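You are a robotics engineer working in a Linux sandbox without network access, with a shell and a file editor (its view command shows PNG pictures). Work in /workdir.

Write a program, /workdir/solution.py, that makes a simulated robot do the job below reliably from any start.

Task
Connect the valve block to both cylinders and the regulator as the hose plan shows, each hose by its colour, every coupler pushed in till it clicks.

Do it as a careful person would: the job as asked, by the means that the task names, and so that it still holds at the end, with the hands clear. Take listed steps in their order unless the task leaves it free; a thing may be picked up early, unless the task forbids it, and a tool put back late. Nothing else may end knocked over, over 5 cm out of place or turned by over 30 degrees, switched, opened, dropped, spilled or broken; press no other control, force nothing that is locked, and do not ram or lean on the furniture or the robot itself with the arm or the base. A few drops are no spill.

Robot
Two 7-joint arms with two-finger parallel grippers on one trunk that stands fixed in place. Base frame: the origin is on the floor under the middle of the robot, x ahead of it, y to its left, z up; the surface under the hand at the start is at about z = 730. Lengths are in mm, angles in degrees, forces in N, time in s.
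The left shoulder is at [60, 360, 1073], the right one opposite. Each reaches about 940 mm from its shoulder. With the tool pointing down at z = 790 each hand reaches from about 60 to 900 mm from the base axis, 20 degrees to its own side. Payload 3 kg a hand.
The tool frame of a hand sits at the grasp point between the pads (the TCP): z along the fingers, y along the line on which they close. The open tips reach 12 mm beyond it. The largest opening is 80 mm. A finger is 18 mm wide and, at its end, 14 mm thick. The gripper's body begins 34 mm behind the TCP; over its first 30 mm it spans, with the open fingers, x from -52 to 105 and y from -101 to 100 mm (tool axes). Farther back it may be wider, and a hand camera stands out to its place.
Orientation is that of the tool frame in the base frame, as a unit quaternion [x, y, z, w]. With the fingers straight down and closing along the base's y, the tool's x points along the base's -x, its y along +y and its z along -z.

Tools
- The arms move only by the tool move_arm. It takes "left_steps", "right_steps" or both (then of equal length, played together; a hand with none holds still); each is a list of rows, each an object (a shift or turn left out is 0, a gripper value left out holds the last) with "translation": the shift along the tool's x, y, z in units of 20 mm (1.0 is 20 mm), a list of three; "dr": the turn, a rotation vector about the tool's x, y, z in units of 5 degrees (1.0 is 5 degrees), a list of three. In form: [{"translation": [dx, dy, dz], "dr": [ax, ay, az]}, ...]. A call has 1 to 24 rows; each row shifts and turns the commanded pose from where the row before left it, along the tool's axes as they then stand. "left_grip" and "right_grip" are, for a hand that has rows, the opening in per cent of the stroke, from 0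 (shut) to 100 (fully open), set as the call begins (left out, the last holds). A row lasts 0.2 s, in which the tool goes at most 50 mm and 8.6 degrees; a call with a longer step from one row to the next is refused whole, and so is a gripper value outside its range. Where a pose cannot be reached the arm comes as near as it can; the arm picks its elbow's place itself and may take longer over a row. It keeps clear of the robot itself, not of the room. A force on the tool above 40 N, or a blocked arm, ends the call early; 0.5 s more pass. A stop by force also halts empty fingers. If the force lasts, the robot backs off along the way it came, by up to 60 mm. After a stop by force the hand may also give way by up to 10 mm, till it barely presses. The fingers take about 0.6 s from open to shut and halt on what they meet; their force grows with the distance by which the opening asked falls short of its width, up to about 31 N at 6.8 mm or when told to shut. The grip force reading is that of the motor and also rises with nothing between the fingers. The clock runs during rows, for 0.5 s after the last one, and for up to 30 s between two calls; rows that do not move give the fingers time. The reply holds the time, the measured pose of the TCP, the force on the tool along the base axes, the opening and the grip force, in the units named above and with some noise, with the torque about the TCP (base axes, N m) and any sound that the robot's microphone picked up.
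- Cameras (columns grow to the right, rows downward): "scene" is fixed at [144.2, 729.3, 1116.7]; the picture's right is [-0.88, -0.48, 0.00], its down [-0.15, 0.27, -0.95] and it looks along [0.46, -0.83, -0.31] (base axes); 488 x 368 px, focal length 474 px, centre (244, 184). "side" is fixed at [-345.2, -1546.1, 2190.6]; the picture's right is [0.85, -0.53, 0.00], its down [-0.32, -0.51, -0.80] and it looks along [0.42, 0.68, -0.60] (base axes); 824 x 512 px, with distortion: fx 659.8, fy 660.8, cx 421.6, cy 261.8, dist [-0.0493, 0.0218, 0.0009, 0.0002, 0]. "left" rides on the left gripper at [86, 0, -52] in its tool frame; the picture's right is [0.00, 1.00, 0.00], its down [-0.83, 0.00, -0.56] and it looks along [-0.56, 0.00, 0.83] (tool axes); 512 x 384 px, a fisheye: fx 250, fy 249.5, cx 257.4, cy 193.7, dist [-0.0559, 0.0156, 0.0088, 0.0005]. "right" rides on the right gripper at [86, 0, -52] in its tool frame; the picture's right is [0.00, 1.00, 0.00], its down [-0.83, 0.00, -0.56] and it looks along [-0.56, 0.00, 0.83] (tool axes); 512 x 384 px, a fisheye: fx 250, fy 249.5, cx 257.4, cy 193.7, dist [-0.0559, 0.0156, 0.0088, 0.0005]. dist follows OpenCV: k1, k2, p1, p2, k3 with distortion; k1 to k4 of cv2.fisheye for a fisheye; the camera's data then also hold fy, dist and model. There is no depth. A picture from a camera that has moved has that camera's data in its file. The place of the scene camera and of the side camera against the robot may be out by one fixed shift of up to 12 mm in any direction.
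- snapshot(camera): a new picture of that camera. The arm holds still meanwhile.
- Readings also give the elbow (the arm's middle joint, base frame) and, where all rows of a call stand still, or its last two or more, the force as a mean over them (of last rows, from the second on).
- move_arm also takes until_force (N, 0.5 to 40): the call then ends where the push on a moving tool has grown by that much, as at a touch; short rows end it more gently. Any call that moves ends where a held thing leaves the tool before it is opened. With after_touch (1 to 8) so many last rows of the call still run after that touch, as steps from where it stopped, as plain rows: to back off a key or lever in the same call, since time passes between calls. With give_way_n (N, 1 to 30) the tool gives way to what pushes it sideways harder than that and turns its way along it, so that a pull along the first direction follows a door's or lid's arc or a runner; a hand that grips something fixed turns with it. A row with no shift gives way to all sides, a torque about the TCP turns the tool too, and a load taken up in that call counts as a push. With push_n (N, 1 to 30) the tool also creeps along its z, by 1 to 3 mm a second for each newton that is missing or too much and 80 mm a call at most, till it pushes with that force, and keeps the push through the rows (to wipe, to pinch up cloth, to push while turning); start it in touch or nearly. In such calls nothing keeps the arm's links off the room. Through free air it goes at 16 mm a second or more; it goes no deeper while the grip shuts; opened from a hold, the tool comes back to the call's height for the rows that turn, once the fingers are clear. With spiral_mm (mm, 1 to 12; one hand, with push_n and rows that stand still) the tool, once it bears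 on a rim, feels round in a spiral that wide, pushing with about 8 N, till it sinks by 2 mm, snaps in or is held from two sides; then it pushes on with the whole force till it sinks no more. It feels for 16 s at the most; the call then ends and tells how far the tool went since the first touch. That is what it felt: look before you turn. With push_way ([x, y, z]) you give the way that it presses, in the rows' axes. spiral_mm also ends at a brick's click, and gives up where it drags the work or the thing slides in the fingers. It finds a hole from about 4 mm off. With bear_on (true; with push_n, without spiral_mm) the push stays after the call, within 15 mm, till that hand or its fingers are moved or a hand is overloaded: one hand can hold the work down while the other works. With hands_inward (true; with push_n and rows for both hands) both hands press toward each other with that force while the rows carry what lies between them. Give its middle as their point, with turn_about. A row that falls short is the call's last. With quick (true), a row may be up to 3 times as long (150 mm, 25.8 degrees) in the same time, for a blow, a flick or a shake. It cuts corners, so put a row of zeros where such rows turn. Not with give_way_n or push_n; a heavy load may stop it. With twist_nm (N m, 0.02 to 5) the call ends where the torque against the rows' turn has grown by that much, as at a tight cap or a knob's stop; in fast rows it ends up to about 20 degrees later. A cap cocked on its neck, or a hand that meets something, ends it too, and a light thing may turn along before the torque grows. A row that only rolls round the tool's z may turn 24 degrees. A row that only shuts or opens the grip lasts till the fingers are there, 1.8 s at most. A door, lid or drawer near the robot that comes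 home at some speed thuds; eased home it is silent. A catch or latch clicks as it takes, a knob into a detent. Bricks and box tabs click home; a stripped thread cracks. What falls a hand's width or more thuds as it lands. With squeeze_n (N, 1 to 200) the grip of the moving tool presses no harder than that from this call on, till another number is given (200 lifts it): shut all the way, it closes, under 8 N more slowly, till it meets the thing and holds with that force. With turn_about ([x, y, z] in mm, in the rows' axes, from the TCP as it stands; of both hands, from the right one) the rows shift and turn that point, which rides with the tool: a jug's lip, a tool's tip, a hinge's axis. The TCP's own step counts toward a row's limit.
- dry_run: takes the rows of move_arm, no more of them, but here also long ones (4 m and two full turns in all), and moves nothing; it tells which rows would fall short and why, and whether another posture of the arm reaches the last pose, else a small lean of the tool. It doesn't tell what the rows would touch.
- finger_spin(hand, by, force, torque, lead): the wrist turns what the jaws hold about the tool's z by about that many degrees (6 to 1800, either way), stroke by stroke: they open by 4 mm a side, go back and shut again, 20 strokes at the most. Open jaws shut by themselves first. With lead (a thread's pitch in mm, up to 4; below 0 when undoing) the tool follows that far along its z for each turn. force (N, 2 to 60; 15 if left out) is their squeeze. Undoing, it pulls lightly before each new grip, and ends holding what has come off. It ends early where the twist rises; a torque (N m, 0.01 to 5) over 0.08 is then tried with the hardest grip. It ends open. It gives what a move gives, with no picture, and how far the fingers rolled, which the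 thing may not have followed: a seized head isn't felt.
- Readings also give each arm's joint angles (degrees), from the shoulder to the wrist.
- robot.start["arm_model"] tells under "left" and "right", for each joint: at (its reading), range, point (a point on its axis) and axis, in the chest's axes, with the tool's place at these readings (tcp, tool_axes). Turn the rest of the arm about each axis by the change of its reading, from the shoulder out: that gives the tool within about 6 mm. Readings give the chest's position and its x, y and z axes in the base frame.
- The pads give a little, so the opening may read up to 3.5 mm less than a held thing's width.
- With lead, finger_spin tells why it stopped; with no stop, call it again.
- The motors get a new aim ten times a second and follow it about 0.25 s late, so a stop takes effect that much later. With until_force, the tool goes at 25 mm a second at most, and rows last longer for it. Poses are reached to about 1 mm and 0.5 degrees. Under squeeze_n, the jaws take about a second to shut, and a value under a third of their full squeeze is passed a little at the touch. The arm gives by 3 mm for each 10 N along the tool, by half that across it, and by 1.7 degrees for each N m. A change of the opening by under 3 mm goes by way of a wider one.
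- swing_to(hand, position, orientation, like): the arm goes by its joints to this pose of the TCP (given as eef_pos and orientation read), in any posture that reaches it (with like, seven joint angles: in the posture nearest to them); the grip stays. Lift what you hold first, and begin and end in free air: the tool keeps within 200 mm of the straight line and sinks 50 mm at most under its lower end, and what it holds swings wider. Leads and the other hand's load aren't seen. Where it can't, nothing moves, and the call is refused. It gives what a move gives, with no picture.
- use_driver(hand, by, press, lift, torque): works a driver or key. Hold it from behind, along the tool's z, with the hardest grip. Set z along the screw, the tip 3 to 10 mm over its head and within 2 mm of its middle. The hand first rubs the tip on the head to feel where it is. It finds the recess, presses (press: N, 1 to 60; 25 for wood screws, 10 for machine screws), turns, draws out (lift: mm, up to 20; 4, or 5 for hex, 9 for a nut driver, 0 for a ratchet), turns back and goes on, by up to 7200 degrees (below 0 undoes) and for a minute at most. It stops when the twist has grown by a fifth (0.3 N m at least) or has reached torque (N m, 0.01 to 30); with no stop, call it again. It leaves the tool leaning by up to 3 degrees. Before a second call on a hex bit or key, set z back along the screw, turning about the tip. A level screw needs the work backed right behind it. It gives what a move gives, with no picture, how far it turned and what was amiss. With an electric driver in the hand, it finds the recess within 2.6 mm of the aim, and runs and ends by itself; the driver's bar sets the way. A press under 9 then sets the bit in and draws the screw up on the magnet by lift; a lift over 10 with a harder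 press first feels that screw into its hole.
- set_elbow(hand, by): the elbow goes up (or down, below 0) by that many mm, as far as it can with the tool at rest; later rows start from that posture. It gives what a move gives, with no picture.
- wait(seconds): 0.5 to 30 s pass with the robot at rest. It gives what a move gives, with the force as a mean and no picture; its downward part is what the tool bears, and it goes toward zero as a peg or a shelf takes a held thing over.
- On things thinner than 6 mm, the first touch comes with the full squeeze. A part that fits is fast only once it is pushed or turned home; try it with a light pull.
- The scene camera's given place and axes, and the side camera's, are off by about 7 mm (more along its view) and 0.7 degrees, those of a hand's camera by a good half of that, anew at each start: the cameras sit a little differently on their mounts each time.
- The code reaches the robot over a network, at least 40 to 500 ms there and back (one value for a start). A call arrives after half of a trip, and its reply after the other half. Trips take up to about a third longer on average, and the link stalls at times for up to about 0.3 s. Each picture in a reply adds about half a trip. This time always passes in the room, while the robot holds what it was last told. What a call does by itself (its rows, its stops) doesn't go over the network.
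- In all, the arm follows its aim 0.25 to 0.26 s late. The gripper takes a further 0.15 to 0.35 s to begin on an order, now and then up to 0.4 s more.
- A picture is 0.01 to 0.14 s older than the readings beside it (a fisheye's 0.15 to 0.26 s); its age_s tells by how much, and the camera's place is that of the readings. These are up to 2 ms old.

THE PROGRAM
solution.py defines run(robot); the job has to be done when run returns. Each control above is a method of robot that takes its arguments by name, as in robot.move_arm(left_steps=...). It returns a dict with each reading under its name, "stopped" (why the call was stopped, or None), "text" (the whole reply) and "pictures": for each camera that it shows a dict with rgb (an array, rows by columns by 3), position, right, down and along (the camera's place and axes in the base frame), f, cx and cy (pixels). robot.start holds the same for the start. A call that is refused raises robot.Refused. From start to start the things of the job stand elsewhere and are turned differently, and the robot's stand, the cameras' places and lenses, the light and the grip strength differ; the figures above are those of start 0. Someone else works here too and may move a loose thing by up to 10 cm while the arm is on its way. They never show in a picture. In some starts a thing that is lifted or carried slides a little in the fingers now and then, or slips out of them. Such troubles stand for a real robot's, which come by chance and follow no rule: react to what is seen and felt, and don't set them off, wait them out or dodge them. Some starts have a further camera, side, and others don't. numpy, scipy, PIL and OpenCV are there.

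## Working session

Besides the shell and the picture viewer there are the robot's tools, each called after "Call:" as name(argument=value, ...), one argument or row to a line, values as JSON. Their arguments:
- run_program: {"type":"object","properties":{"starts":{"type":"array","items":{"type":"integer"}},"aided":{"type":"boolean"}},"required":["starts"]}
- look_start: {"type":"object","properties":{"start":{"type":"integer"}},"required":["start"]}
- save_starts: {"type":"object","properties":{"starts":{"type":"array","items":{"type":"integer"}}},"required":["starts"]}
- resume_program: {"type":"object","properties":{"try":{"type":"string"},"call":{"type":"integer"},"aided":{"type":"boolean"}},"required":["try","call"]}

Start 0 reads:
time_s: 0.0
left_eef_pos: [626.7, 207.8, 1056.7]
left_orientation: [0.0, 1.0, 0.0, 0.0]
left_force: [0.4, -0.6, -0.4]
left_ft_torque: [-0.01, -0.04, 0.03]
left_gripper_width: 79.9
left_finger_force: 0.1
left_joint angles: [10.4, 7.4, 4.8, 111.4, -0.7, 61.3, 15.5]
left_elbow: [179.3, 332.2, 1377.1]
right_eef_pos: [497.8, -263.7, 1111.3]
right_orientation: [0.0, 1.0, 0.0, 0.0]
right_force: [-0.2, -1.0, 0.0]
right_ft_torque: [0.01, -0.01, -0.02]
right_gripper_width: 80.0
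right_finger_force: 0.1
right_joint angles: [5.9, -19.0, 6.0, 132.8, 2.1, 66.1, 10.7]
right_elbow: [34.7, -353.0, 1399.7]
chest position: [0.1, -0.1, 1073.1]
chest axes: [[1.0, -0.0002, 0.0], [0.0002, 1.0, 0.0], [0.0, 0.0, 1.0]]
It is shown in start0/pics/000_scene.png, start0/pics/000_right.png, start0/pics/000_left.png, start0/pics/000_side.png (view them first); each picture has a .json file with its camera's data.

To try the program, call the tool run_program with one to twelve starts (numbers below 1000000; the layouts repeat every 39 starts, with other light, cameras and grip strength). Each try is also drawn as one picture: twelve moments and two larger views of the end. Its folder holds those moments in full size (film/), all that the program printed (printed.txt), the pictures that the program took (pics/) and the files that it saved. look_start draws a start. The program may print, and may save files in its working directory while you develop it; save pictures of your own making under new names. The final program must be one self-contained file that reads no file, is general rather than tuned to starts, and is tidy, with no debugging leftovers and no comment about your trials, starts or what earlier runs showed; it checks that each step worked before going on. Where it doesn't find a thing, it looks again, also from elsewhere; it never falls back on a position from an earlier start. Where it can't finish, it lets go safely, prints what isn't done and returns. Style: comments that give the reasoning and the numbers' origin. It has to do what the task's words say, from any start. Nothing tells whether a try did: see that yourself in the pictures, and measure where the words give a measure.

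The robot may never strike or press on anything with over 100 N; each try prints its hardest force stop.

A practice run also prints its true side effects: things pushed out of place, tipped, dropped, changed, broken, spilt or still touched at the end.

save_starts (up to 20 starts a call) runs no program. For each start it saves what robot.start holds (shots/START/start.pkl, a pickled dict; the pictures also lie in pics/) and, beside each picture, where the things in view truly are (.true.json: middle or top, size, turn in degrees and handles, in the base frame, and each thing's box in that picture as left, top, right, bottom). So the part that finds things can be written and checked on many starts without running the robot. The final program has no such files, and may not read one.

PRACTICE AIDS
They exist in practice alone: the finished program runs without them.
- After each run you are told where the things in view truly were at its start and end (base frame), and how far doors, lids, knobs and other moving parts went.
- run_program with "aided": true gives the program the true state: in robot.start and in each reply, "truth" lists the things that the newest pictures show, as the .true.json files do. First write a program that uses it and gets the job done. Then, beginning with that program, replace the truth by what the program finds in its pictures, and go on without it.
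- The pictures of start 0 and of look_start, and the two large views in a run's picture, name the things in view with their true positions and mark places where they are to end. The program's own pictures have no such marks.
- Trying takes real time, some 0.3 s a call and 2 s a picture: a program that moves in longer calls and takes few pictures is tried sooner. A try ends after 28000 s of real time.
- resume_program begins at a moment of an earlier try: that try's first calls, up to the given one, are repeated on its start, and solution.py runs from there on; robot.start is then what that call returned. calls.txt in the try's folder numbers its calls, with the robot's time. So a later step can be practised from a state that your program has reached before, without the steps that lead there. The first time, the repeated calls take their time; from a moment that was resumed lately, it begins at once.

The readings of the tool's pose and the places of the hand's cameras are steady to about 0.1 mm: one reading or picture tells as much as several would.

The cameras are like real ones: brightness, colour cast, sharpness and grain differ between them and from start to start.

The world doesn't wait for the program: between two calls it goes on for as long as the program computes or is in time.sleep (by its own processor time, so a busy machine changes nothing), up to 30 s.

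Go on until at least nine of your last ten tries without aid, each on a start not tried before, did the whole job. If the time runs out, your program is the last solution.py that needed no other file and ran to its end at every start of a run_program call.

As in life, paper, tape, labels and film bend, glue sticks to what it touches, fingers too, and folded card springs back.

```bash
cd /workdir; ls -laR . | head -50; cat start0/pics/*.json; nproc; free -g; python3 -c "import cv2, scipy, numpy; print(cv2.__version__, scipy.__version__, numpy.__version__)"
```

```text
.:
total 16
drwxr-xr-x  4 agent agent 4096 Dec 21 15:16 .
drwxr-xr-x 22 root  root  4096 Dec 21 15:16 ..
drwxr-xr-x  2 agent agent 4096 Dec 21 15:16 pics
drwxr-xr-x  3 agent agent 4096 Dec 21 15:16 start0

./pics:
total 8
drwxr-xr-x 2 agent agent 4096 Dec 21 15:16 .
drwxr-xr-x 4 agent agent 4096 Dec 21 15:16 ..

./start0:
total 12
drwxr-xr-x 3 agent agent 4096 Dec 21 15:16 .
drwxr-xr-x 4 agent agent 4096 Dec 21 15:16 ..
drwxr-xr-x 2 agent agent 4096 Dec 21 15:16 pics

./start0/pics:
total 1348
drwxr-xr-x 2 agent agent   4096 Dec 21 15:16 .
drwxr-xr-x 3 agent agent   4096 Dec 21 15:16 ..
-rw-r--r-- 1 agent agent    270 Jan  1  1970 000_left.json
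-rw-r--r-- 1 agent agent 259715 Jan  1  1970 000_left.png
-rw-r--r-- 1 agent agent    269 Jan  1  1970 000_right.json
-rw-r--r-- 1 agent agent 266593 Jan  1  1970 000_right.png
-rw-r--r-- 1 agent agent    196 Jan  1  1970 000_scene.json
-rw-r--r-- 1 agent agent 264602 Jan  1  1970 000_scene.png
-rw-r--r-- 1 agent agent    277 Jan  1  1970 000_side.json
-rw-r--r-- 1 agent agent 554911 Jan  1  1970 000_side.png
{"position": [539.2, 207.3, 1108.8], "right": [0.0001, 1.0, -0.0003], "down": [0.8269, 0.0001, 0.5624], "along": [0.5624, -0.0002, -0.8269], "f": 250.0, "cx": 257.4, "cy": 193.7, "fy": 249.5, "dist": [-0.0559, 0.0156, 0.0088, 0.0005], "model": "fisheye", "age_s": 0.164}{"position": [412.1, -263.0, 1162.9], "right": [0.0002, 1.0, -0.0003], "down": [0.827, 0.0001, 0.5621], "along": [0.5621, -0.0004, -0.827], "f": 250.0, "cx": 257.4, "cy": 193.7, "fy": 249.5, "dist": [-0.0559, 0.0156, 0.0088, 0.0005], "model": "fisheye", "age_s": 0.186}{"position": [144.2, 729.3, 1116.7], "right": [-0.8771, -0.4804, 0.0], "down": [-0.1473, 0.269, -0.9518], "along": [0.4572, -0.8348, -0.3067], "f": 474.5, "cx": 244.0, "cy": 184.0, "age_s": 0.109}{"position": [-345.2, -1546.1, 2190.6], "right": [0.8487, -0.5289, 0.0], "down": [-0.3191, -0.5121, -0.7975], "along": [0.4218, 0.6768, -0.6034], "f": 659.8, "cx": 421.6, "cy": 261.8, "fy": 660.8, "dist": [-0.0493, 0.0218, 0.0009, 0.0002, 0], "model": "radial", "age_s": 0.097}2
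               total        used        free      shared  buff/cache   available
Mem:               3           0           3           0           0           3
Swap:              0           0           0
4.12.0 1.16.1 2.3.5
```

View /workdir/start0/pics/000_scene.png

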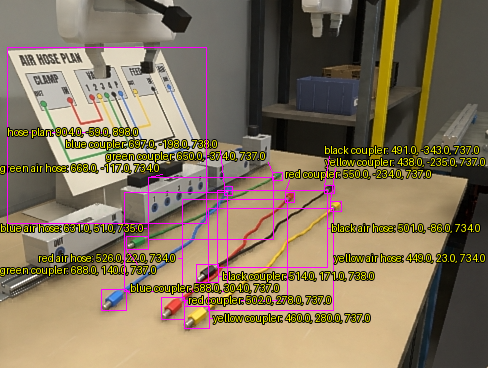

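View /workdir/start0/pics/000_right.png

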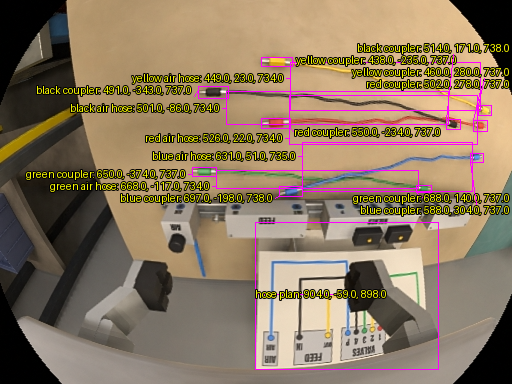

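View /workdir/start0/pics/000_left.png

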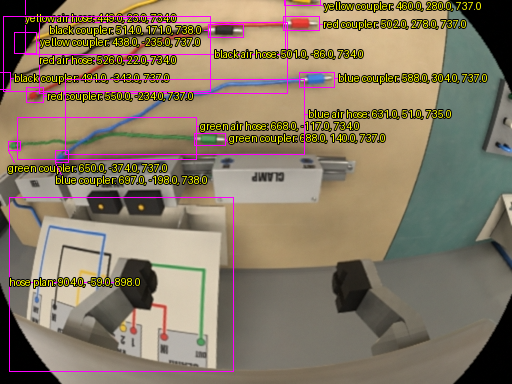

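View /workdir/start0/pics/000_side.png

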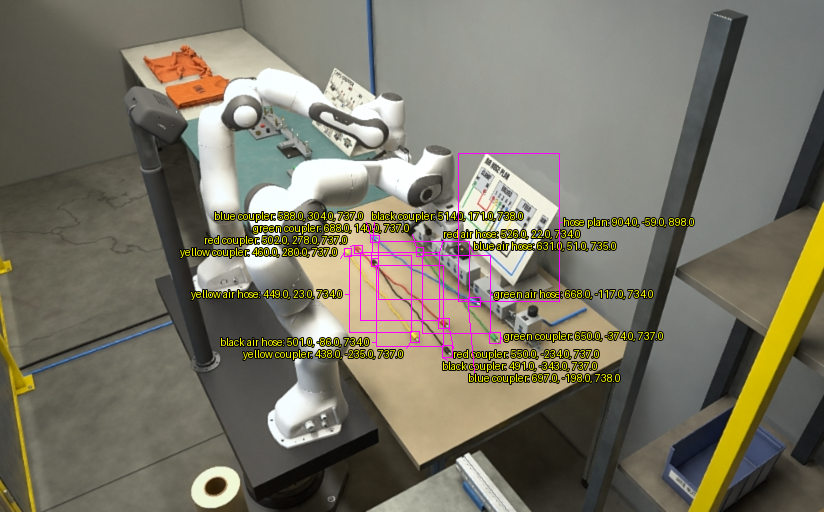

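Call:
save_starts(
  starts=[0,1,2,3,4,5,6,7,8,9,10,11,12,13,14,15,16,17,18,19],
)

```text
shots/0: start.pkl, pics/000_scene.true.json, pics/000_right.true.json, pics/000_left.true.json, pics/000_side.true.json
shots/1: start.pkl, pics/000_scene.true.json, pics/000_right.true.json, pics/000_left.true.json, pics/000_side.true.json
shots/2: start.pkl, pics/000_scene.true.json, pics/000_right.true.json, pics/000_left.true.json, pics/000_side.true.json
shots/3: start.pkl, pics/000_scene.true.json, pics/000_right.true.json, pics/000_left.true.json, pics/000_side.true.json
shots/4: start.pkl, pics/000_scene.true.json, pics/000_right.true.json, pics/000_left.true.json, pics/000_side.true.json
shots/5: start.pkl, pics/000_scene.true.json, pics/000_right.true.json, pics/000_left.true.json, pics/000_side.true.json
shots/6: start.pkl, pics/000_scene.true.json, pics/000_right.true.json, pics/000_left.true.json, pics/000_side.true.json
shots/7: start.pkl, pics/000_scene.true.json, pics/000_right.true.json, pics/000_left.true.json, pics/000_side.true.json
shots/8: start.pkl, pics/000_scene.true.json, pics/000_right.true.json, pics/000_left.true.json, pics/000_side.true.json
shots/9: start.pkl, pics/000_scene.true.json, pics/000_right.true.json, pics/000_left.true.json, pics/000_side.true.json
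shots/10: start.pkl, pics/000_scene.true.json, pics/000_right.true.json, pics/000_left.true.json, pics/000_side.true.json
shots/11: start.pkl, pics/000_scene.true.json, pics/000_right.true.json, pics/000_left.true.json, pics/000_side.true.json
shots/12: start.pkl, pics/000_scene.true.json, pics/000_right.true.json, pics/000_left.true.json, pics/000_side.true.json
shots/13: start.pkl, pics/000_scene.true.json, pics/000_right.true.json, pics/000_left.true.json, pics/000_side.true.json
shots/14: start.pkl, pics/000_scene.true.json, pics/000_right.true.json, pics/000_left.true.json, pics/000_side.true.json
shots/15: start.pkl, pics/000_scene.true.json, pics/000_right.true.json, pics/000_left.true.json, pics/000_side.true.json
shots/16: start.pkl, pics/000_scene.true.json, pics/000_right.true.json, pics/000_left.true.json, pics/000_side.true.json
shots/17: start.pkl, pics/000_scene.true.json, pics/000_right.true.json, pics/000_left.true.json, pics/000_side.true.json
shots/18: start.pkl, pics/000_scene.true.json, pics/000_right.true.json, pics/000_left.true.json, pics/000_side.true.json
shots/19: start.pkl, pics/000_scene.true.json, pics/000_right.true.json, pics/000_left.true.json, pics/000_side.true.json
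```

Call:
save_starts(
  starts=[20,21,22,23,24,25,26,27,28,29,30,31,32,33,34,35,36,37,38],
)

```text
shots/20: start.pkl, pics/000_scene.true.json, pics/000_right.true.json, pics/000_left.true.json, pics/000_side.true.json
shots/21: start.pkl, pics/000_scene.true.json, pics/000_right.true.json, pics/000_left.true.json, pics/000_side.true.json
shots/22: start.pkl, pics/000_scene.true.json, pics/000_right.true.json, pics/000_left.true.json, pics/000_side.true.json
shots/23: start.pkl, pics/000_scene.true.json, pics/000_right.true.json, pics/000_left.true.json, pics/000_side.true.json
shots/24: start.pkl, pics/000_scene.true.json, pics/000_right.true.json, pics/000_left.true.json, pics/000_side.true.json
shots/25: start.pkl, pics/000_scene.true.json, pics/000_right.true.json, pics/000_left.true.json, pics/000_side.true.json
shots/26: start.pkl, pics/000_scene.true.json, pics/000_right.true.json, pics/000_left.true.json, pics/000_side.true.json
shots/27: start.pkl, pics/000_scene.true.json, pics/000_right.true.json, pics/000_left.true.json, pics/000_side.true.json
shots/28: start.pkl, pics/000_scene.true.json, pics/000_right.true.json, pics/000_left.true.json, pics/000_side.true.json
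shots/29: start.pkl, pics/000_scene.true.json, pics/000_right.true.json, pics/000_left.true.json, pics/000_side.true.json
shots/30: start.pkl, pics/000_scene.true.json, pics/000_right.true.json, pics/000_left.true.json, pics/000_side.true.json
shots/31: start.pkl, pics/000_scene.true.json, pics/000_right.true.json, pics/000_left.true.json, pics/000_side.true.json
shots/32: start.pkl, pics/000_scene.true.json, pics/000_right.true.json, pics/000_left.true.json, pics/000_side.true.json
shots/33: start.pkl, pics/000_scene.true.json, pics/000_right.true.json, pics/000_left.true.json, pics/000_side.true.json
shots/34: start.pkl, pics/000_scene.true.json, pics/000_right.true.json, pics/000_left.true.json, pics/000_side.true.json
shots/35: start.pkl, pics/000_scene.true.json, pics/000_right.true.json, pics/000_left.true.json, pics/000_side.true.json
shots/36: start.pkl, pics/000_scene.true.json, pics/000_right.true.json, pics/000_left.true.json, pics/000_side.true.json
shots/37: start.pkl, pics/000_scene.true.json, pics/000_right.true.json, pics/000_left.true.json, pics/000_side.true.json
shots/38: start.pkl, pics/000_scene.true.json, pics/000_right.true.json, pics/000_left.true.json, pics/000_side.true.json
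```

```bash
cd /workdir; ls shots/0 shots/0/pics; cat shots/0/pics/000_side.true.json; echo; python3 -c "
import pickle
d=pickle.load(open('shots/0/start.pkl','rb'))
for k,v in d.items():
    if k=='pictures':
        for c,p in v.items():
            print(c,{a:(b if a!='rgb' else b.shape) for a,b in p.items()})
    else: print(k,':',v)
"
```

```text
shots/0:
pics
start.pkl

shots/0/pics:
000_left.json
000_left.png
000_left.true.json
000_right.json
000_right.png
000_right.true.json
000_scene.json
000_scene.png
000_scene.true.json
000_side.json
000_side.png
000_side.true.json
{"time_s": 0.0, "things": [{"name": "red air hose", "centre": [526.0, 22.0, 734.0], "corners": [[548.0, -212.0, 737.0], [504.0, 256.0, 737.0], [504.0, 256.0, 737.0], [548.0, -212.0, 737.0]], "top_z": 737.0, "box": [360, 252, 439, 320]}, {"name": "red coupler", "centre": [502.0, 278.0, 737.0], "size": [17.0, 15.0, 49.0], "yaw": 5.0, "tilt": 90, "foot_top_z": [730.0, 745.0], "box": [354, 245, 362, 253]}, {"name": "red coupler", "centre": [550.0, -234.0, 737.0], "size": [17.0, 15.0, 49.0], "yaw": -175.0, "tilt": 90, "foot_top_z": [730.0, 745.0], "box": [438, 318, 449, 328]}, {"name": "yellow air hose", "centre": [449.0, 23.0, 734.0], "corners": [[459.0, 257.0, 737.0], [459.0, 257.0, 737.0], [439.0, -212.0, 737.0], [439.0, -212.0, 737.0]], "top_z": 737.0, "box": [349, 255, 411, 332]}, {"name": "yellow coupler", "centre": [460.0, 280.0, 737.0], "size": [17.0, 15.0, 49.0], "yaw": -2.0, "tilt": 90, "foot_top_z": [730.0, 745.0], "box": [344, 248, 351, 256]}, {"name": "yellow coupler", "centre": [438.0, -235.0, 737.0], "size": [17.0, 15.0, 49.0], "yaw": 178.0, "tilt": 90, "foot_top_z": [730.0, 745.0], "box": [410, 331, 419, 342]}, {"name": "green air hose", "centre": [668.0, -117.0, 734.0], "corners": [[686.0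, 118.0, 737.0], [686.0, 118.0, 737.0], [650.0, -351.0, 737.0], [650.0, -351.0, 737.0]], "top_z": 737.0, "box": [422, 255, 490, 333]}, {"name": "green coupler", "centre": [688.0, 140.0, 737.0], "size": [17.0, 15.0, 49.0], "yaw": -4.0, "tilt": 90, "foot_top_z": [730.0, 745.0], "box": [416, 247, 423, 256]}, {"name": "green coupler", "centre": [650.0, -374.0, 737.0], "size": [17.0, 15.0, 49.0], "yaw": 178.0, "tilt": 90, "foot_top_z": [730.0, 745.0], "box": [489, 332, 500, 343]}, {"name": "black air hose", "centre": [501.0, -86.0, 734.0], "corners": [[512.0, 149.0, 740.0], [512.0, 149.0, 740.0], [492.0, -321.0, 737.0], [492.0, -321.0, 737.0]], "top_z": 740.0, "box": [376, 265, 443, 346]}, {"name": "black coupler", "centre": [514.0, 171.0, 738.0], "size": [17.0, 15.0, 49.0], "yaw": -5.0, "tilt": 86, "foot_top_z": [729.0, 747.0], "box": [371, 258, 378, 266]}, {"name": "black coupler", "centre": [491.0, -343.0, 737.0], "size": [17.0, 15.0, 49.0], "yaw": 177.0, "tilt": 90, "foot_top_z": [730.0, 745.0], "box": [442, 345, 452, 357]}, {"name": "blue air hose", "centre": [631.0, 51.0, 735.0], "corners": [[689.0, -177.0, 740.0], [591.0, 282.0, 737.0], [591.0, 282.0, 737.0], [689.0, -177.0, 740.0]], "top_z": 740.0, "box": [378, 241, 469, 299]}, {"name": "blue coupler", "centre": [588.0, 304.0, 737.0], "size": [17.0, 15.0, 49.0], "yaw": 9.0, "tilt": 90, "foot_top_z": [730.0, 745.0], "box": [370, 235, 379, 242]}, {"name": "blue coupler", "centre": [697.0, -198.0, 738.0], "size": [17.0, 15.0, 49.0], "yaw": -160.0, "tilt": 86, "foot_top_z": [729.0, 747.0], "box": [468, 297, 480, 306]}, {"name": "hose plan", "centre": [904.0, -59.0, 898.0], "size": [420.0, 178.0, 335.0], "yaw": -93.0, "tilt": 0, "foot_top_z": [730.0, 1065.0], "box": [458, 153, 559, 301]}]}
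stopped : None
text : time_s: 0.0
left_eef_pos: [626.7, 207.8, 1056.7]
left_orientation: [0.0, 1.0, 0.0, 0.0]
left_force: [0.4, -0.6, -0.4]
left_ft_torque: [-0.01, -0.04, 0.03]
left_gripper_width: 79.9
left_finger_force: 0.1
left_joint angles: [10.4, 7.4, 4.8, 111.4, -0.7, 61.3, 15.5]
left_elbow: [179.3, 332.2, 1377.1]
right_eef_pos: [497.8, -263.7, 1111.3]
right_orientation: [0.0, 1.0, 0.0, 0.0]
right_force: [-0.2, -1.0, 0.0]
right_ft_torque: [0.01, -0.01, -0.02]
right_gripper_width: 80.0
right_finger_force: 0.1
right_joint angles: [5.9, -19.0, 6.0, 132.8, 2.1, 66.1, 10.7]
right_elbow: [34.7, -353.0, 1399.7]
chest position: [0.1, -0.1, 1073.1]
chest axes: [[1.0, -0.0002, 0.0], [0.0002, 1.0, 0.0], [0.0, 0.0, 1.0]]
time_s : 0.0
left_eef_pos : [626.7, 207.8, 1056.7]
left_orientation : [0.0, 1.0, 0.0, 0.0]
left_force : [0.4, -0.6, -0.4]
left_ft_torque : [-0.01, -0.04, 0.03]
left_gripper_width : 79.9
left_finger_force : 0.1
left_joint angles : [10.4, 7.4, 4.8, 111.4, -0.7, 61.3, 15.5]
left_elbow : [179.3, 332.2, 1377.1]
right_eef_pos : [497.8, -263.7, 1111.3]
right_orientation : [0.0, 1.0, 0.0, 0.0]
right_force : [-0.2, -1.0, 0.0]
right_ft_torque : [0.01, -0.01, -0.02]
right_gripper_width : 80.0
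right_finger_force : 0.1
right_joint angles : [5.9, -19.0, 6.0, 132.8, 2.1, 66.1, 10.7]
right_elbow : [34.7, -353.0, 1399.7]
chest position : [0.1, -0.1, 1073.1]
chest axes : [[1.0, -0.0002, 0.0], [0.0002, 1.0, 0.0], [0.0, 0.0, 1.0]]
scene {'position': array([ 144.2,  729.3, 1116.7]), 'right': array([-0.8771, -0.4804,  0.    ]), 'down': array([-0.1473,  0.269 , -0.9518]), 'along': array([ 0.4572, -0.8348, -0.3067]), 'f': 474.5, 'cx': 244.0, 'cy': 184.0, 'age_s': 0.109, 'rgb': (368, 488, 3)}
right {'position': array([ 412.1, -263. , 1162.9]), 'right': array([ 2.e-04,  1.e+00, -3.e-04]), 'down': array([8.270e-01, 1.000e-04, 5.621e-01]), 'along': array([ 5.621e-01, -4.000e-04, -8.270e-01]), 'f': 250.0, 'cx': 257.4, 'cy': 193.7, 'fy': 249.5, 'dist': array([-0.0559,  0.0156,  0.0088,  0.0005]), 'model': 'fisheye', 'age_s': 0.186, 'rgb': (384, 512, 3)}
left {'position': array([ 539.2,  207.3, 1108.8]), 'right': array([ 1.e-04,  1.e+00, -3.e-04]), 'down': array([8.269e-01, 1.000e-04, 5.624e-01]), 'along': array([ 5.624e-01, -2.000e-04, -8.269e-01]), 'f': 250.0, 'cx': 257.4, 'cy': 193.7, 'fy': 249.5, 'dist': array([-0.0559,  0.0156,  0.0088,  0.0005]), 'model': 'fisheye', 'age_s': 0.164, 'rgb': (384, 512, 3)}
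side {'position': array([ -345.2, -1546.1,  2190.6]), 'right': array([ 0.8487, -0.5289,  0.    ]), 'down': array([-0.3191, -0.5121, -0.7975]), 'along': array([ 0.4218,  0.6768, -0.6034]), 'f': 659.8, 'cx': 421.6, 'cy': 261.8, 'fy': 660.8, 'dist': array([-0.0493,  0.0218,  0.0009,  0.0002,  0.    ]), 'model': 'radial', 'age_s': 0.097, 'rgb': (512, 824, 3)}
arm_model : {'left': {'at': [10.41, 7.37, 4.79, 111.37, -0.7, 61.29, 15.49], 'range': [[-164.0, 164.0], [-99.0, 99.0], [-164.0, 164.0], [6.0, 174.0], [-164.0, 164.0], [-33.0, 179.0], [-209.0, 119.0]], 'point': [[60.0, 360.0, 0.0], [60.0, 360.0, 0.0], [99.9, 352.7, 313.4], [178.8, 331.2, 302.8], [541.8, 231.5, 190.7], [541.8, 231.5, 190.7], [626.6, 208.0, 83.7]], 'axis': [[0.0, 0.0, -1.0], [0.1807, 0.9835, 0.0], [-0.1261, 0.0232, -0.9917], [0.2616, 0.9651, -0.0107], [-0.8451, 0.2344, 0.4804], [0.2672, 0.9636, 0.0], [0.0001, 0.0, 1.0]], 'slides': [False, False, False, False, False, False, False], 'tcp': [626.6, 208.0, -16.3], 'tool_axes': [[-1.0, 0.0002, 0.0001], [0.0002, 1.0, 0.0], [-0.0001, 0.0, -1.0]]}, 'right': {'at': [5.86, -18.97, 6.0, 132.77, 2.12, 66.12, 10.7], 'range': [[-164.0, 164.0], [-99.0, 99.0], [-164.0, 164.0], [6.0, 174.0], [-164.0, 164.0], [-33.0, 179.0], [-209.0, 119.0]], 'point': [[60.0, -360.0, 0.0], [60.0, -360.0, 0.0], [-42.2, -370.5, 298.8], [34.1, -354.0, 325.5], [411.4, -279.7, 245.4], [411.4, -279.7, 245.4], [497.9, -263.4, 138.4]], 'axis': [[0.0, 0.0, 1.0], [-0.1021, 0.9948, 0.0], [-0.3234, -0.0332, 0.9457], [-0.1999, 0.9792, -0.034], [0.8985, 0.1694, -0.4049], [-0.1853, 0.9827, -0.0001], [0.0, -0.0001, -1.0]], 'slides': [False, False, False, False, False, False, False], 'tcp': [497.9, -263.5, 38.4], 'tool_axes': [[-1.0, 0.0003, 0.0], [0.0003, 1.0, -0.0001], [0.0, -0.0001, -1.0]]}}
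```

```bash
cd /workdir; mkdir -p dev view; cat > dev/mont.py <<'E'
import sys, pickle, numpy as np, cv2
from PIL import Image
def load(s): return pickle.load(open(f'/workdir/shots/{s}/start.pkl','rb'))
if __name__=='__main__':
    cam=sys.argv[1]; ss=[int(x) for x in sys.argv[2].split(',')]; cols=int(sys.argv[3]); sc=float(sys.argv[4])
    ims=[]
    for s in ss:
        im=load(s)['pictures'][cam]['rgb'].copy()
        im=cv2.resize(im,None,fx=sc,fy=sc,interpolation=cv2.INTER_CUBIC)
        cv2.putText(im,str(s),(5,20),0,0.7,(255,255,0),2)
        ims.append(im)
    h=max(i.shape[0] for i in ims); w=max(i.shape[1] for i in ims)
    rows=(len(ims)+cols-1)//cols
    M=np.zeros((rows*h,cols*w,3),np.uint8)
    for k,i in enumerate(ims):
        M[(k//cols)*h:(k//cols)*h+i.shape[0],(k%cols)*w:(k%cols)*w+i.shape[1]]=i
    Image.fromarray(M).save(sys.argv[5])
E
python3 dev/mont.py scene 0 1 3 view/a.png; python3 dev/mont.py scene 1,2,3,4,5,6,7,8,9,10,11,12 4 1 view/b.png; python3 dev/mont.py right 0 1 3 view/c.png
python3 - <<'E'
import pickle,json,numpy as np
for s in range(39):
    d=pickle.load(open(f'/workdir/shots/{s}/start.pkl','rb'))
    th={}
    plan=None;cs=[];other=set()
    for c in d['pictures']:
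        t=json.load(open(f'/workdir/shots/{s}/pics/000_{c}.true.json'))['things']
        for x in t:
            if x['name']=='hose plan': plan=x
            elif 'coupler' in x['name']:
                if x['centre'] not in cs: cs.append(x['centre'])
            elif 'hose' not in x['name']: other.add(x['name'])
    cs=np.array(cs)
    print(s,list(d['pictures']),d['left_eef_pos'],d['right_eef_pos'],plan and (plan['centre'],plan['yaw']),len(cs),cs.min(0),cs.max(0),other, d['pictures']['scene']['position'])
E
```

```text
0 ['scene', 'right', 'left', 'side'] [626.7, 207.8, 1056.7] [497.8, -263.7, 1111.3] ([904.0, -59.0, 898.0], -93.0) 10 [ 438. -374.  737.] [697. 304. 738.] set() [ 144.2  729.3 1116.7]
1 ['scene', 'right', 'left', 'side'] [547.5, 174.8, 1040.0] [494.4, -214.9, 1113.3] ([880.0, -2.0, 898.0], -91.0) 10 [ 489. -360.  737.] [651. 338. 737.] set() [ 749.4 -271.1 1750.6]
2 ['scene', 'right', 'left', 'side'] [574.5, 134.8, 1063.8] [597.8, -328.2, 1033.4] ([900.0, 19.0, 898.0], -91.0) 10 [ 421. -361.  737.] [688. 312. 738.] set() [ 198.6 -673.5 1483.5]
3 ['scene', 'right', 'left', 'side'] [653.1, 248.3, 1076.5] [608.6, -295.0, 1025.2] ([883.0, -73.0, 898.0], -90.0) 10 [ 468. -412.  737.] [652. 303. 743.] set() [ 308.9  802.7 1064.5]
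4 ['scene', 'right', 'left', 'side'] [623.1, 210.1, 1087.7] [571.4, -324.8, 1028.2] ([899.0, 0.0, 898.0], -91.0) 10 [ 430. -393.  737.] [662. 324. 738.] set() [ 321.   593.6 1540.1]
5 ['scene', 'right', 'left', 'side'] [586.2, 262.8, 1097.6] [528.8, -114.3, 1054.4] ([890.0, 68.0, 898.0], -84.0) 10 [ 434. -295.  737.] [656. 387. 737.] set() [  50.5  640.9 1373. ]
6 ['scene', 'right', 'left', 'side'] [647.2, 198.6, 1026.6] [563.0, -230.1, 1097.7] ([875.0, 9.0, 898.0], -89.0) 10 [ 411. -361.  737.] [680. 293. 738.] set() [ 178.5 -619.6 1542.1]
7 ['scene', 'right', 'left', 'side'] [331.6, 52.4, 1129.9] [525.5, -323.5, 1102.4] None 10 [ 430. -463.  737.] [686. 203. 742.] set() [  362.1 -1011.1  1083.6]
8 ['scene', 'right', 'left', 'side'] [406.8, 56.6, 1114.0] [503.5, -366.1, 1078.6] None 10 [ 455. -504.  737.] [694. 222. 738.] set() [ -70.3   -9.2 1500.6]
9 ['scene', 'right', 'left', 'side'] [583.9, 130.9, 1099.6] [532.4, -382.8, 1052.6] ([880.0, -29.0, 898.0], -92.0) 10 [ 444. -388.  737.] [697. 241. 738.] set() [ -17.2 -772.6 1191.6]
10 ['scene', 'right', 'left', 'side'] [611.1, 181.7, 1092.9] [476.2, -304.7, 1127.4] ([886.0, -14.0, 898.0], -95.0) 10 [ 436. -419.  737.] [696. 283. 744.] set() [  81.   556.4 1366.2]
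11 ['scene', 'right', 'left', 'side'] [583.4, 191.8, 1085.1] [485.5, -309.8, 1121.1] None 10 [ 402. -374.  737.] [685. 283. 738.] set() [ 214.1  746.5 1112.9]
12 ['scene', 'right', 'left', 'side'] [555.5, 98.0, 1087.8] [520.5, -367.8, 1103.4] ([870.0, -241.0, 898.0], -89.0) 10 [ 414. -502.  737.] [707. 195. 737.] set() [ -73.6  -19.9 1498.2]
13 ['scene', 'right', 'left', 'side'] [540.0, 290.6, 1055.2] [597.7, -252.5, 1054.5] None 10 [ 438. -302.  737.] [690. 360. 738.] set() [ 194.   821.8 1131.9]
14 ['scene', 'right', 'left', 'side'] [636.1, 289.0, 1089.5] [526.7, -209.3, 1044.0] None 10 [ 463. -265.  737.] [688. 390. 747.] set() [ 423.5 -816.2 1117.9]
15 ['scene', 'right', 'left', 'side'] [554.1, 116.5, 1039.3] [539.7, -390.4, 1116.8] ([890.0, -47.0, 898.0], -91.0) 10 [ 385. -477.  737.] [696. 266. 738.] set() [ 374.2  751.6 1117.1]
16 ['scene', 'right', 'left', 'side'] [532.5, 228.6, 1106.5] [525.2, -317.9, 1082.7] None 10 [ 429. -437.  737.] [677. 292. 738.] set() [ 682.3 -329.7 1761.7]
17 ['scene', 'right', 'left', 'side'] [586.7, 242.4, 1023.5] [483.6, -199.9, 1105.7] None 10 [ 445. -442.  737.] [686. 276. 737.] set() [ 237.6  744.1 1111.4]
18 ['scene', 'right', 'left', 'side'] [530.3, 210.3, 1060.8] [575.4, -238.9, 1052.8] ([892.0, -67.0, 898.0], -87.0) 10 [ 428. -438.  737.] [688. 296. 738.] set() [ 310.5 -714.5 1499. ]
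19 ['scene', 'right', 'left', 'side'] [622.4, 206.4, 1073.1] [485.2, -302.5, 1107.3] ([887.0, -40.0, 898.0], -87.0) 10 [ 427. -412.  737.] [684. 307. 737.] set() [ 265.9  789.3 1106.7]
20 ['scene', 'right', 'left', 'side'] [608.7, 160.2, 1130.3] [490.5, -267.4, 1133.6] None 10 [ 438. -468.  737.] [668. 208. 737.] set() [ 473.3 -985.9 1080.1]
21 ['scene', 'right', 'left', 'side'] [620.8, 208.8, 1105.0] [521.7, -338.6, 1127.3] ([902.0, -12.0, 898.0], -93.0) 10 [ 439. -506.  737.] [701. 297. 737.] set() [ 221.8    1.9 1794.8]
22 ['scene', 'right', 'left', 'side'] [650.9, 256.3, 1046.3] [509.3, -295.3, 1114.4] ([905.0, -56.0, 898.0], -91.0) 10 [ 419. -403.  737.] [689. 313. 738.] set() [ 321.4 -894.9 1121.3]
23 ['scene', 'right', 'left', 'side'] [669.0, 172.9, 1126.8] [479.6, -203.9, 1060.6] ([909.0, -83.0, 898.0], -89.0) 10 [ 425. -369.  737.] [691. 292. 737.] set() [ 364.1 -913.3 1071. ]
24 ['scene', 'right', 'left', 'side'] [604.8, 168.5, 1062.8] [554.6, -272.2, 1133.3] ([897.0, 3.0, 898.0], -88.0) 10 [ 469. -376.  737.] [681. 264. 737.] set() [ 359.  -917.9 1060.5]
25 ['scene', 'right', 'left', 'side'] [501.0, 138.8, 1125.1] [508.6, -303.8, 1128.9] None 10 [ 419. -420.  737.] [678. 303. 738.] set() [ 674.8  -56.2 1809.9]
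26 ['scene', 'right', 'left', 'side'] [656.9, 156.4, 1077.2] [558.4, -288.8, 1126.7] ([894.0, -105.0, 898.0], -86.0) 10 [ 440. -371.  737.] [688. 303. 738.] set() [ 355.9 -911.9 1072.6]
27 ['scene', 'right', 'left', 'side'] [334.2, 33.2, 1128.8] [585.8, -363.8, 1052.1] ([871.0, -122.0, 898.0], -91.0) 10 [ 449. -458.  737.] [694. 197. 738.] set() [ 250.5 -997.9 1076.1]
28 ['scene', 'right', 'left', 'side'] [554.1, 206.8, 1087.5] [529.8, -326.9, 1028.1] None 10 [ 422. -400.  737.] [710. 284. 742.] set() [ 335.   784.9 1072.1]
29 ['scene', 'right', 'left', 'side'] [551.6, 197.4, 1094.3] [614.6, -324.1, 1038.0] ([897.0, -130.0, 898.0], -89.0) 10 [ 462. -450.  737.] [694. 319. 738.] set() [ 273.5 -895.3 1119. ]
30 ['scene', 'right', 'left', 'side'] [612.1, 189.9, 1097.5] [557.8, -306.3, 1063.9] None 10 [ 430. -388.  737.] [679. 332. 738.] set() [ 306.6  802.9 1171.4]
31 ['scene', 'right', 'left', 'side'] [408.2, 43.7, 1108.3] [446.4, -373.3, 1110.2] None 10 [ 469. -529.  737.] [747. 238. 739.] set() [ 385.6 -328.9 1793. ]
32 ['scene', 'right', 'left', 'side'] [553.1, 224.1, 1095.2] [477.5, -234.4, 1122.6] None 10 [ 435. -384.  737.] [692. 299. 737.] set() [ 737.3 -344.2 1748.6]
33 ['scene', 'right', 'left', 'side'] [510.0, 141.0, 1027.2] [538.3, -228.5, 1077.8] ([906.0, -105.0, 898.0], -89.0) 10 [ 426. -407.  737.] [702. 332. 739.] set() [  16.1 -720.3 1222.2]
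34 ['scene', 'right', 'left', 'side'] [621.2, 156.6, 1031.2] [617.3, -256.1, 1108.1] ([906.0, -9.0, 898.0], -89.0) 10 [ 466. -420.  737.] [696. 305. 738.] set() [ 388.2 -913.1 1100.4]
35 ['scene', 'right', 'left', 'side'] [561.2, 133.4, 1044.9] [413.8, -337.4, 1130.8] None 10 [ 443. -438.  737.] [693. 187. 738.] set() [ 267.4 -964.1 1201.4]
36 ['scene', 'right', 'left', 'side'] [653.3, 199.9, 1029.8] [584.5, -368.7, 1070.6] ([906.0, -28.0, 898.0], -90.0) 10 [ 429. -365.  737.] [698. 278. 738.] set() [ 303.4  630.5 1426.8]
37 ['scene', 'right', 'left', 'side'] [689.1, 104.0, 1128.6] [514.6, -376.6, 1120.1] None 10 [ 455. -481.  737.] [747. 261. 738.] set() [ 344.3 -856.9 1422.9]
38 ['scene', 'right', 'left', 'side'] [588.4, 137.3, 1041.1] [538.3, -432.4, 1122.6] None 10 [ 411. -507.  737.] [684. 205. 738.] set() [ 335.2 -979.9 1197.2]
```

View /workdir/view/a.png

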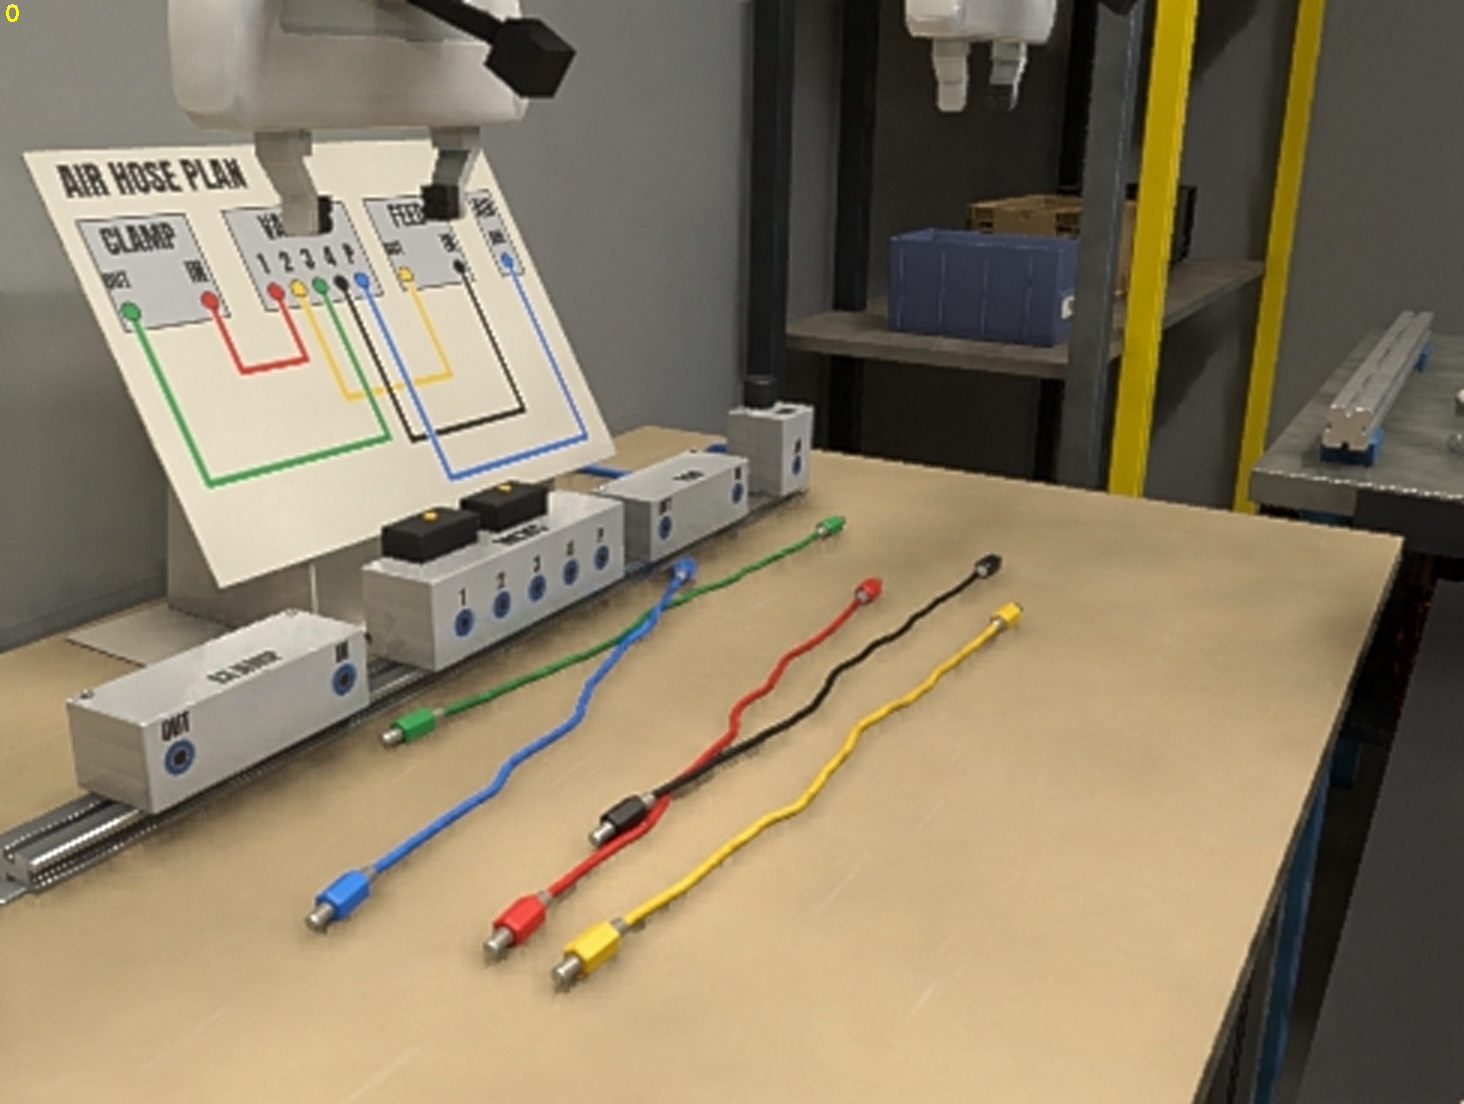

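View /workdir/view/b.png

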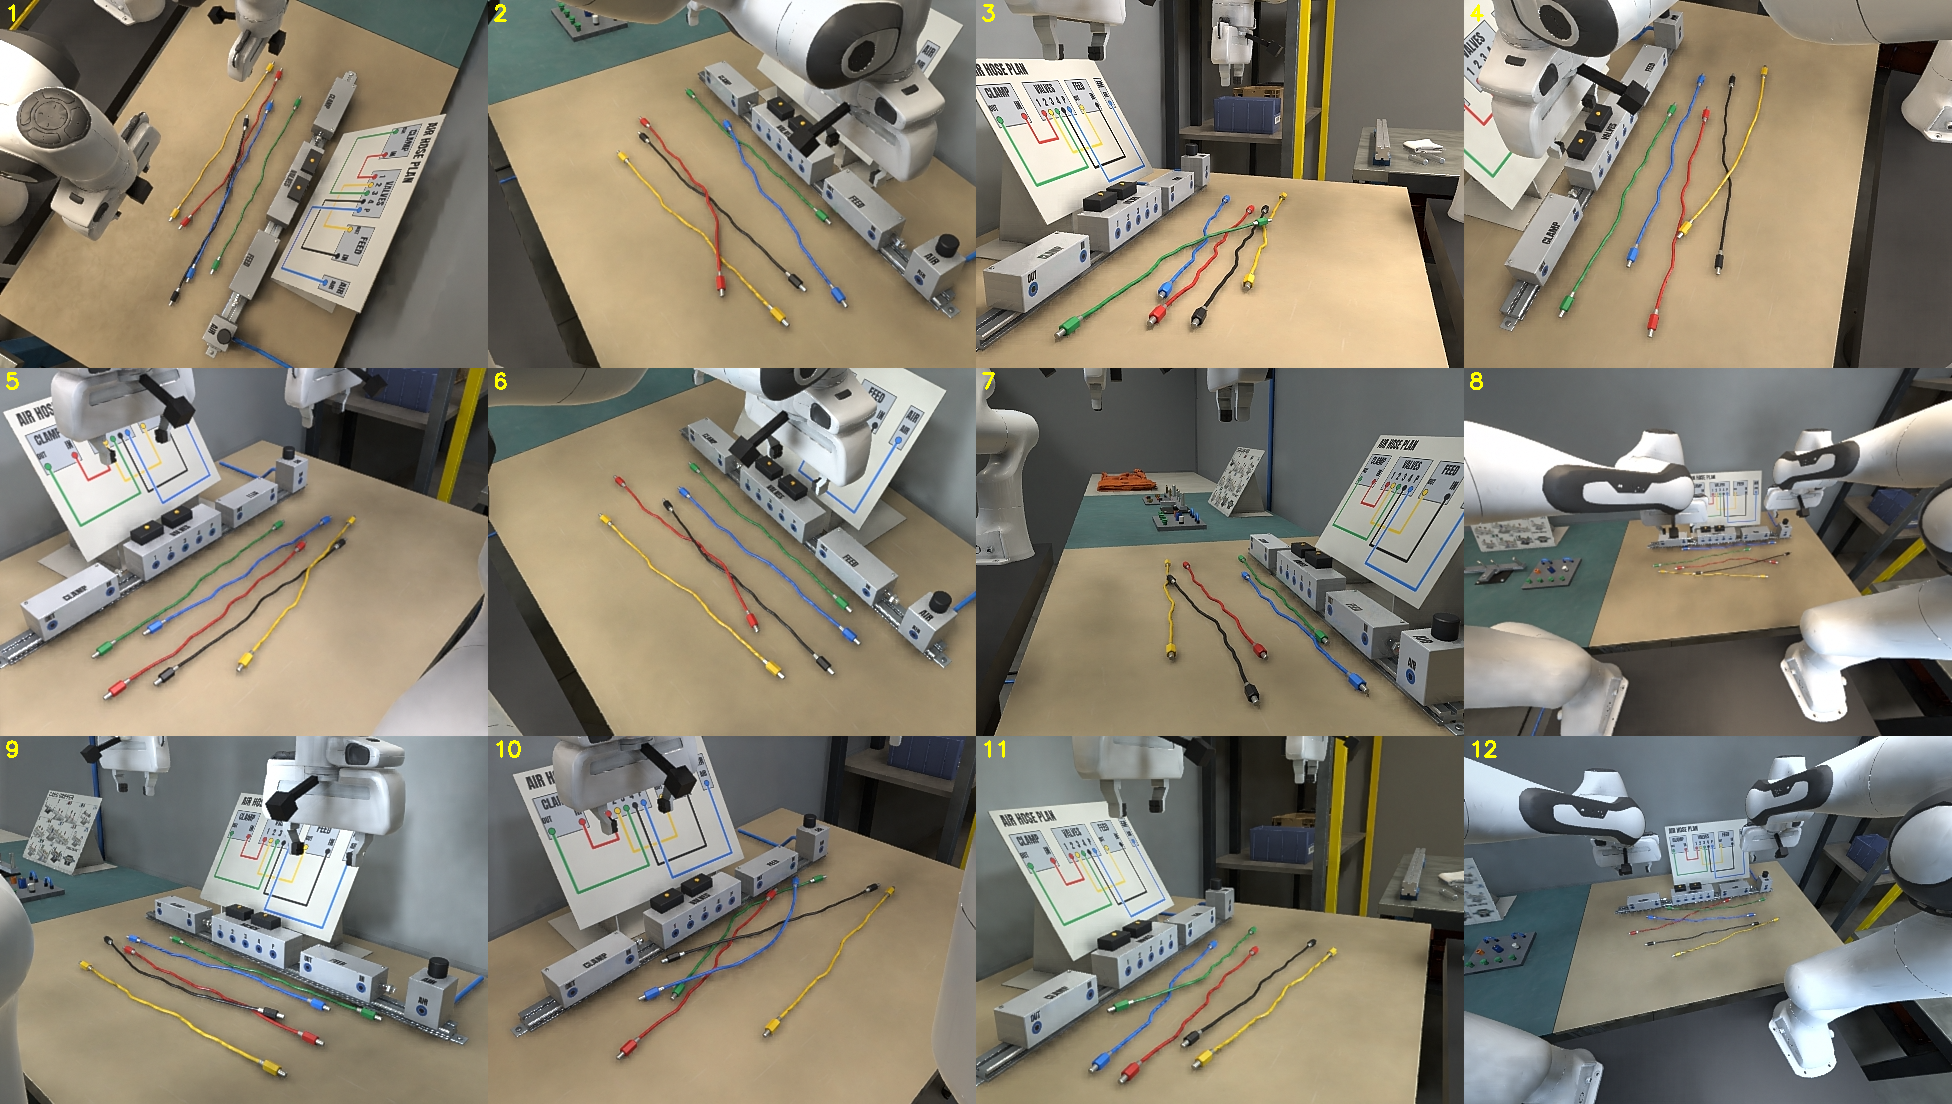

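View /workdir/view/c.png

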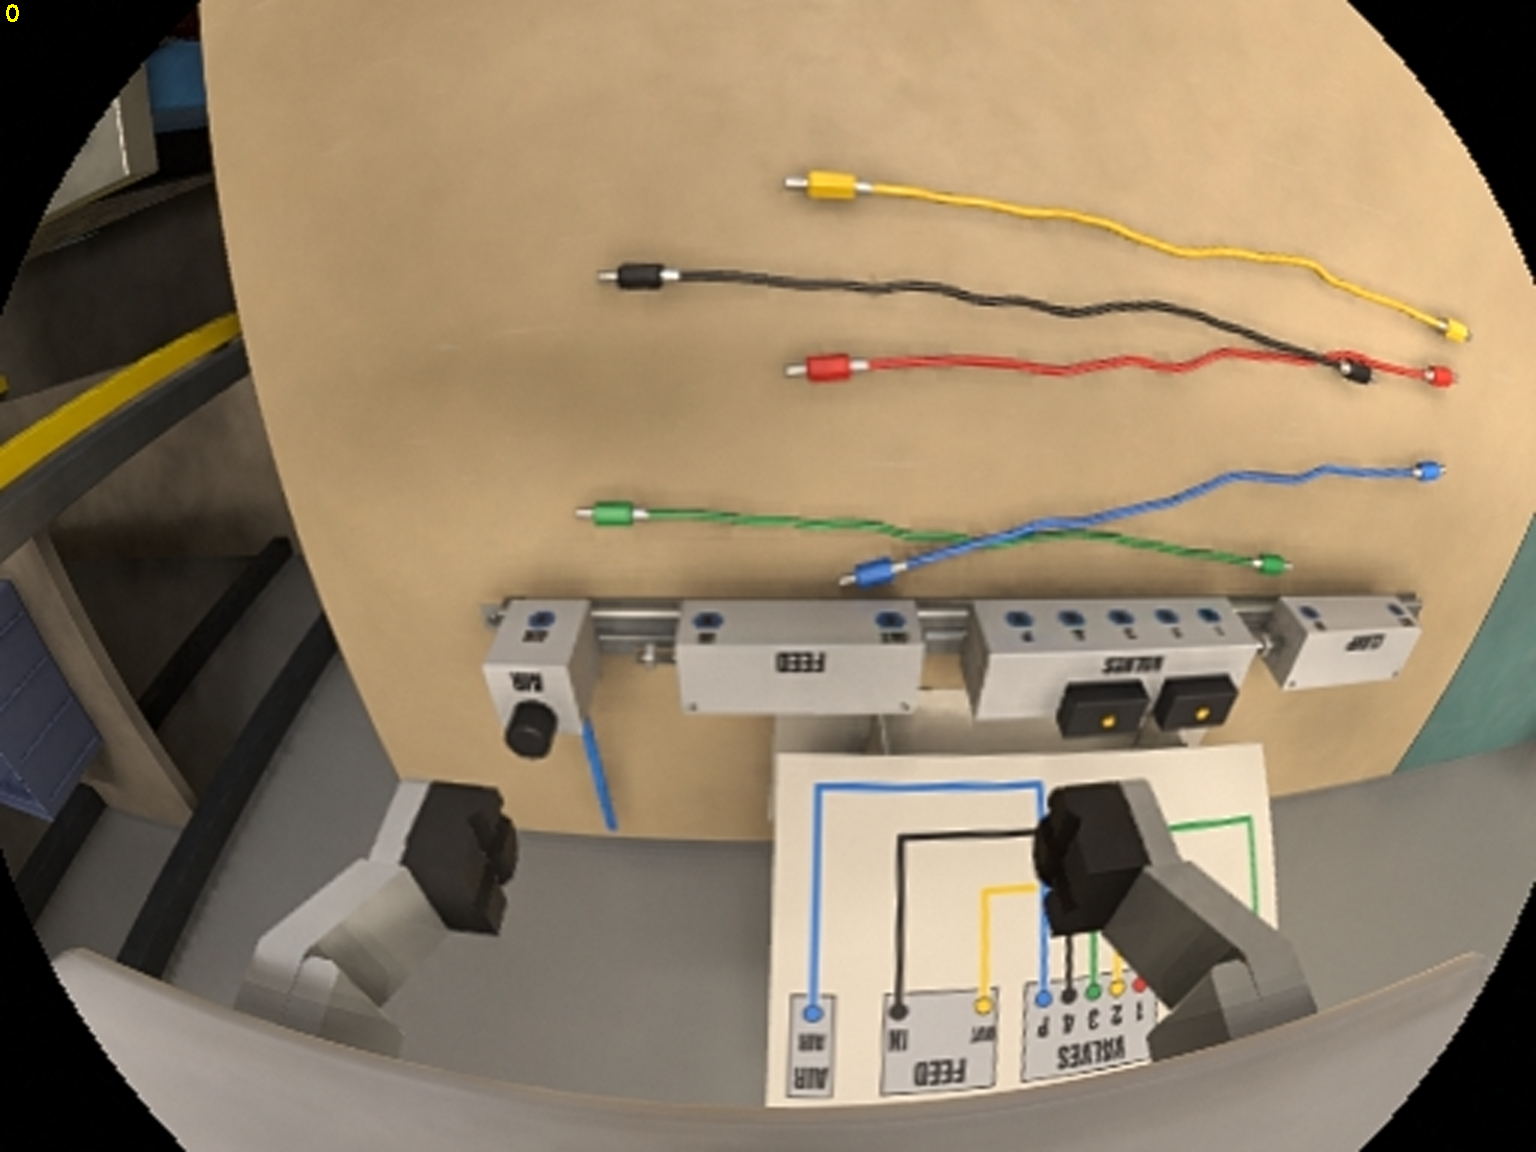

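```bash
cd /workdir; python3 dev/mont.py scene 13,14,15,16,17,18,19,20,21,22,23,24,25 4 1 view/a.png; python3 dev/mont.py scene 26,27,28,29,30,31,32,33,34,35,36,37,38 4 1 view/b.png
```

```text
(no output)
```

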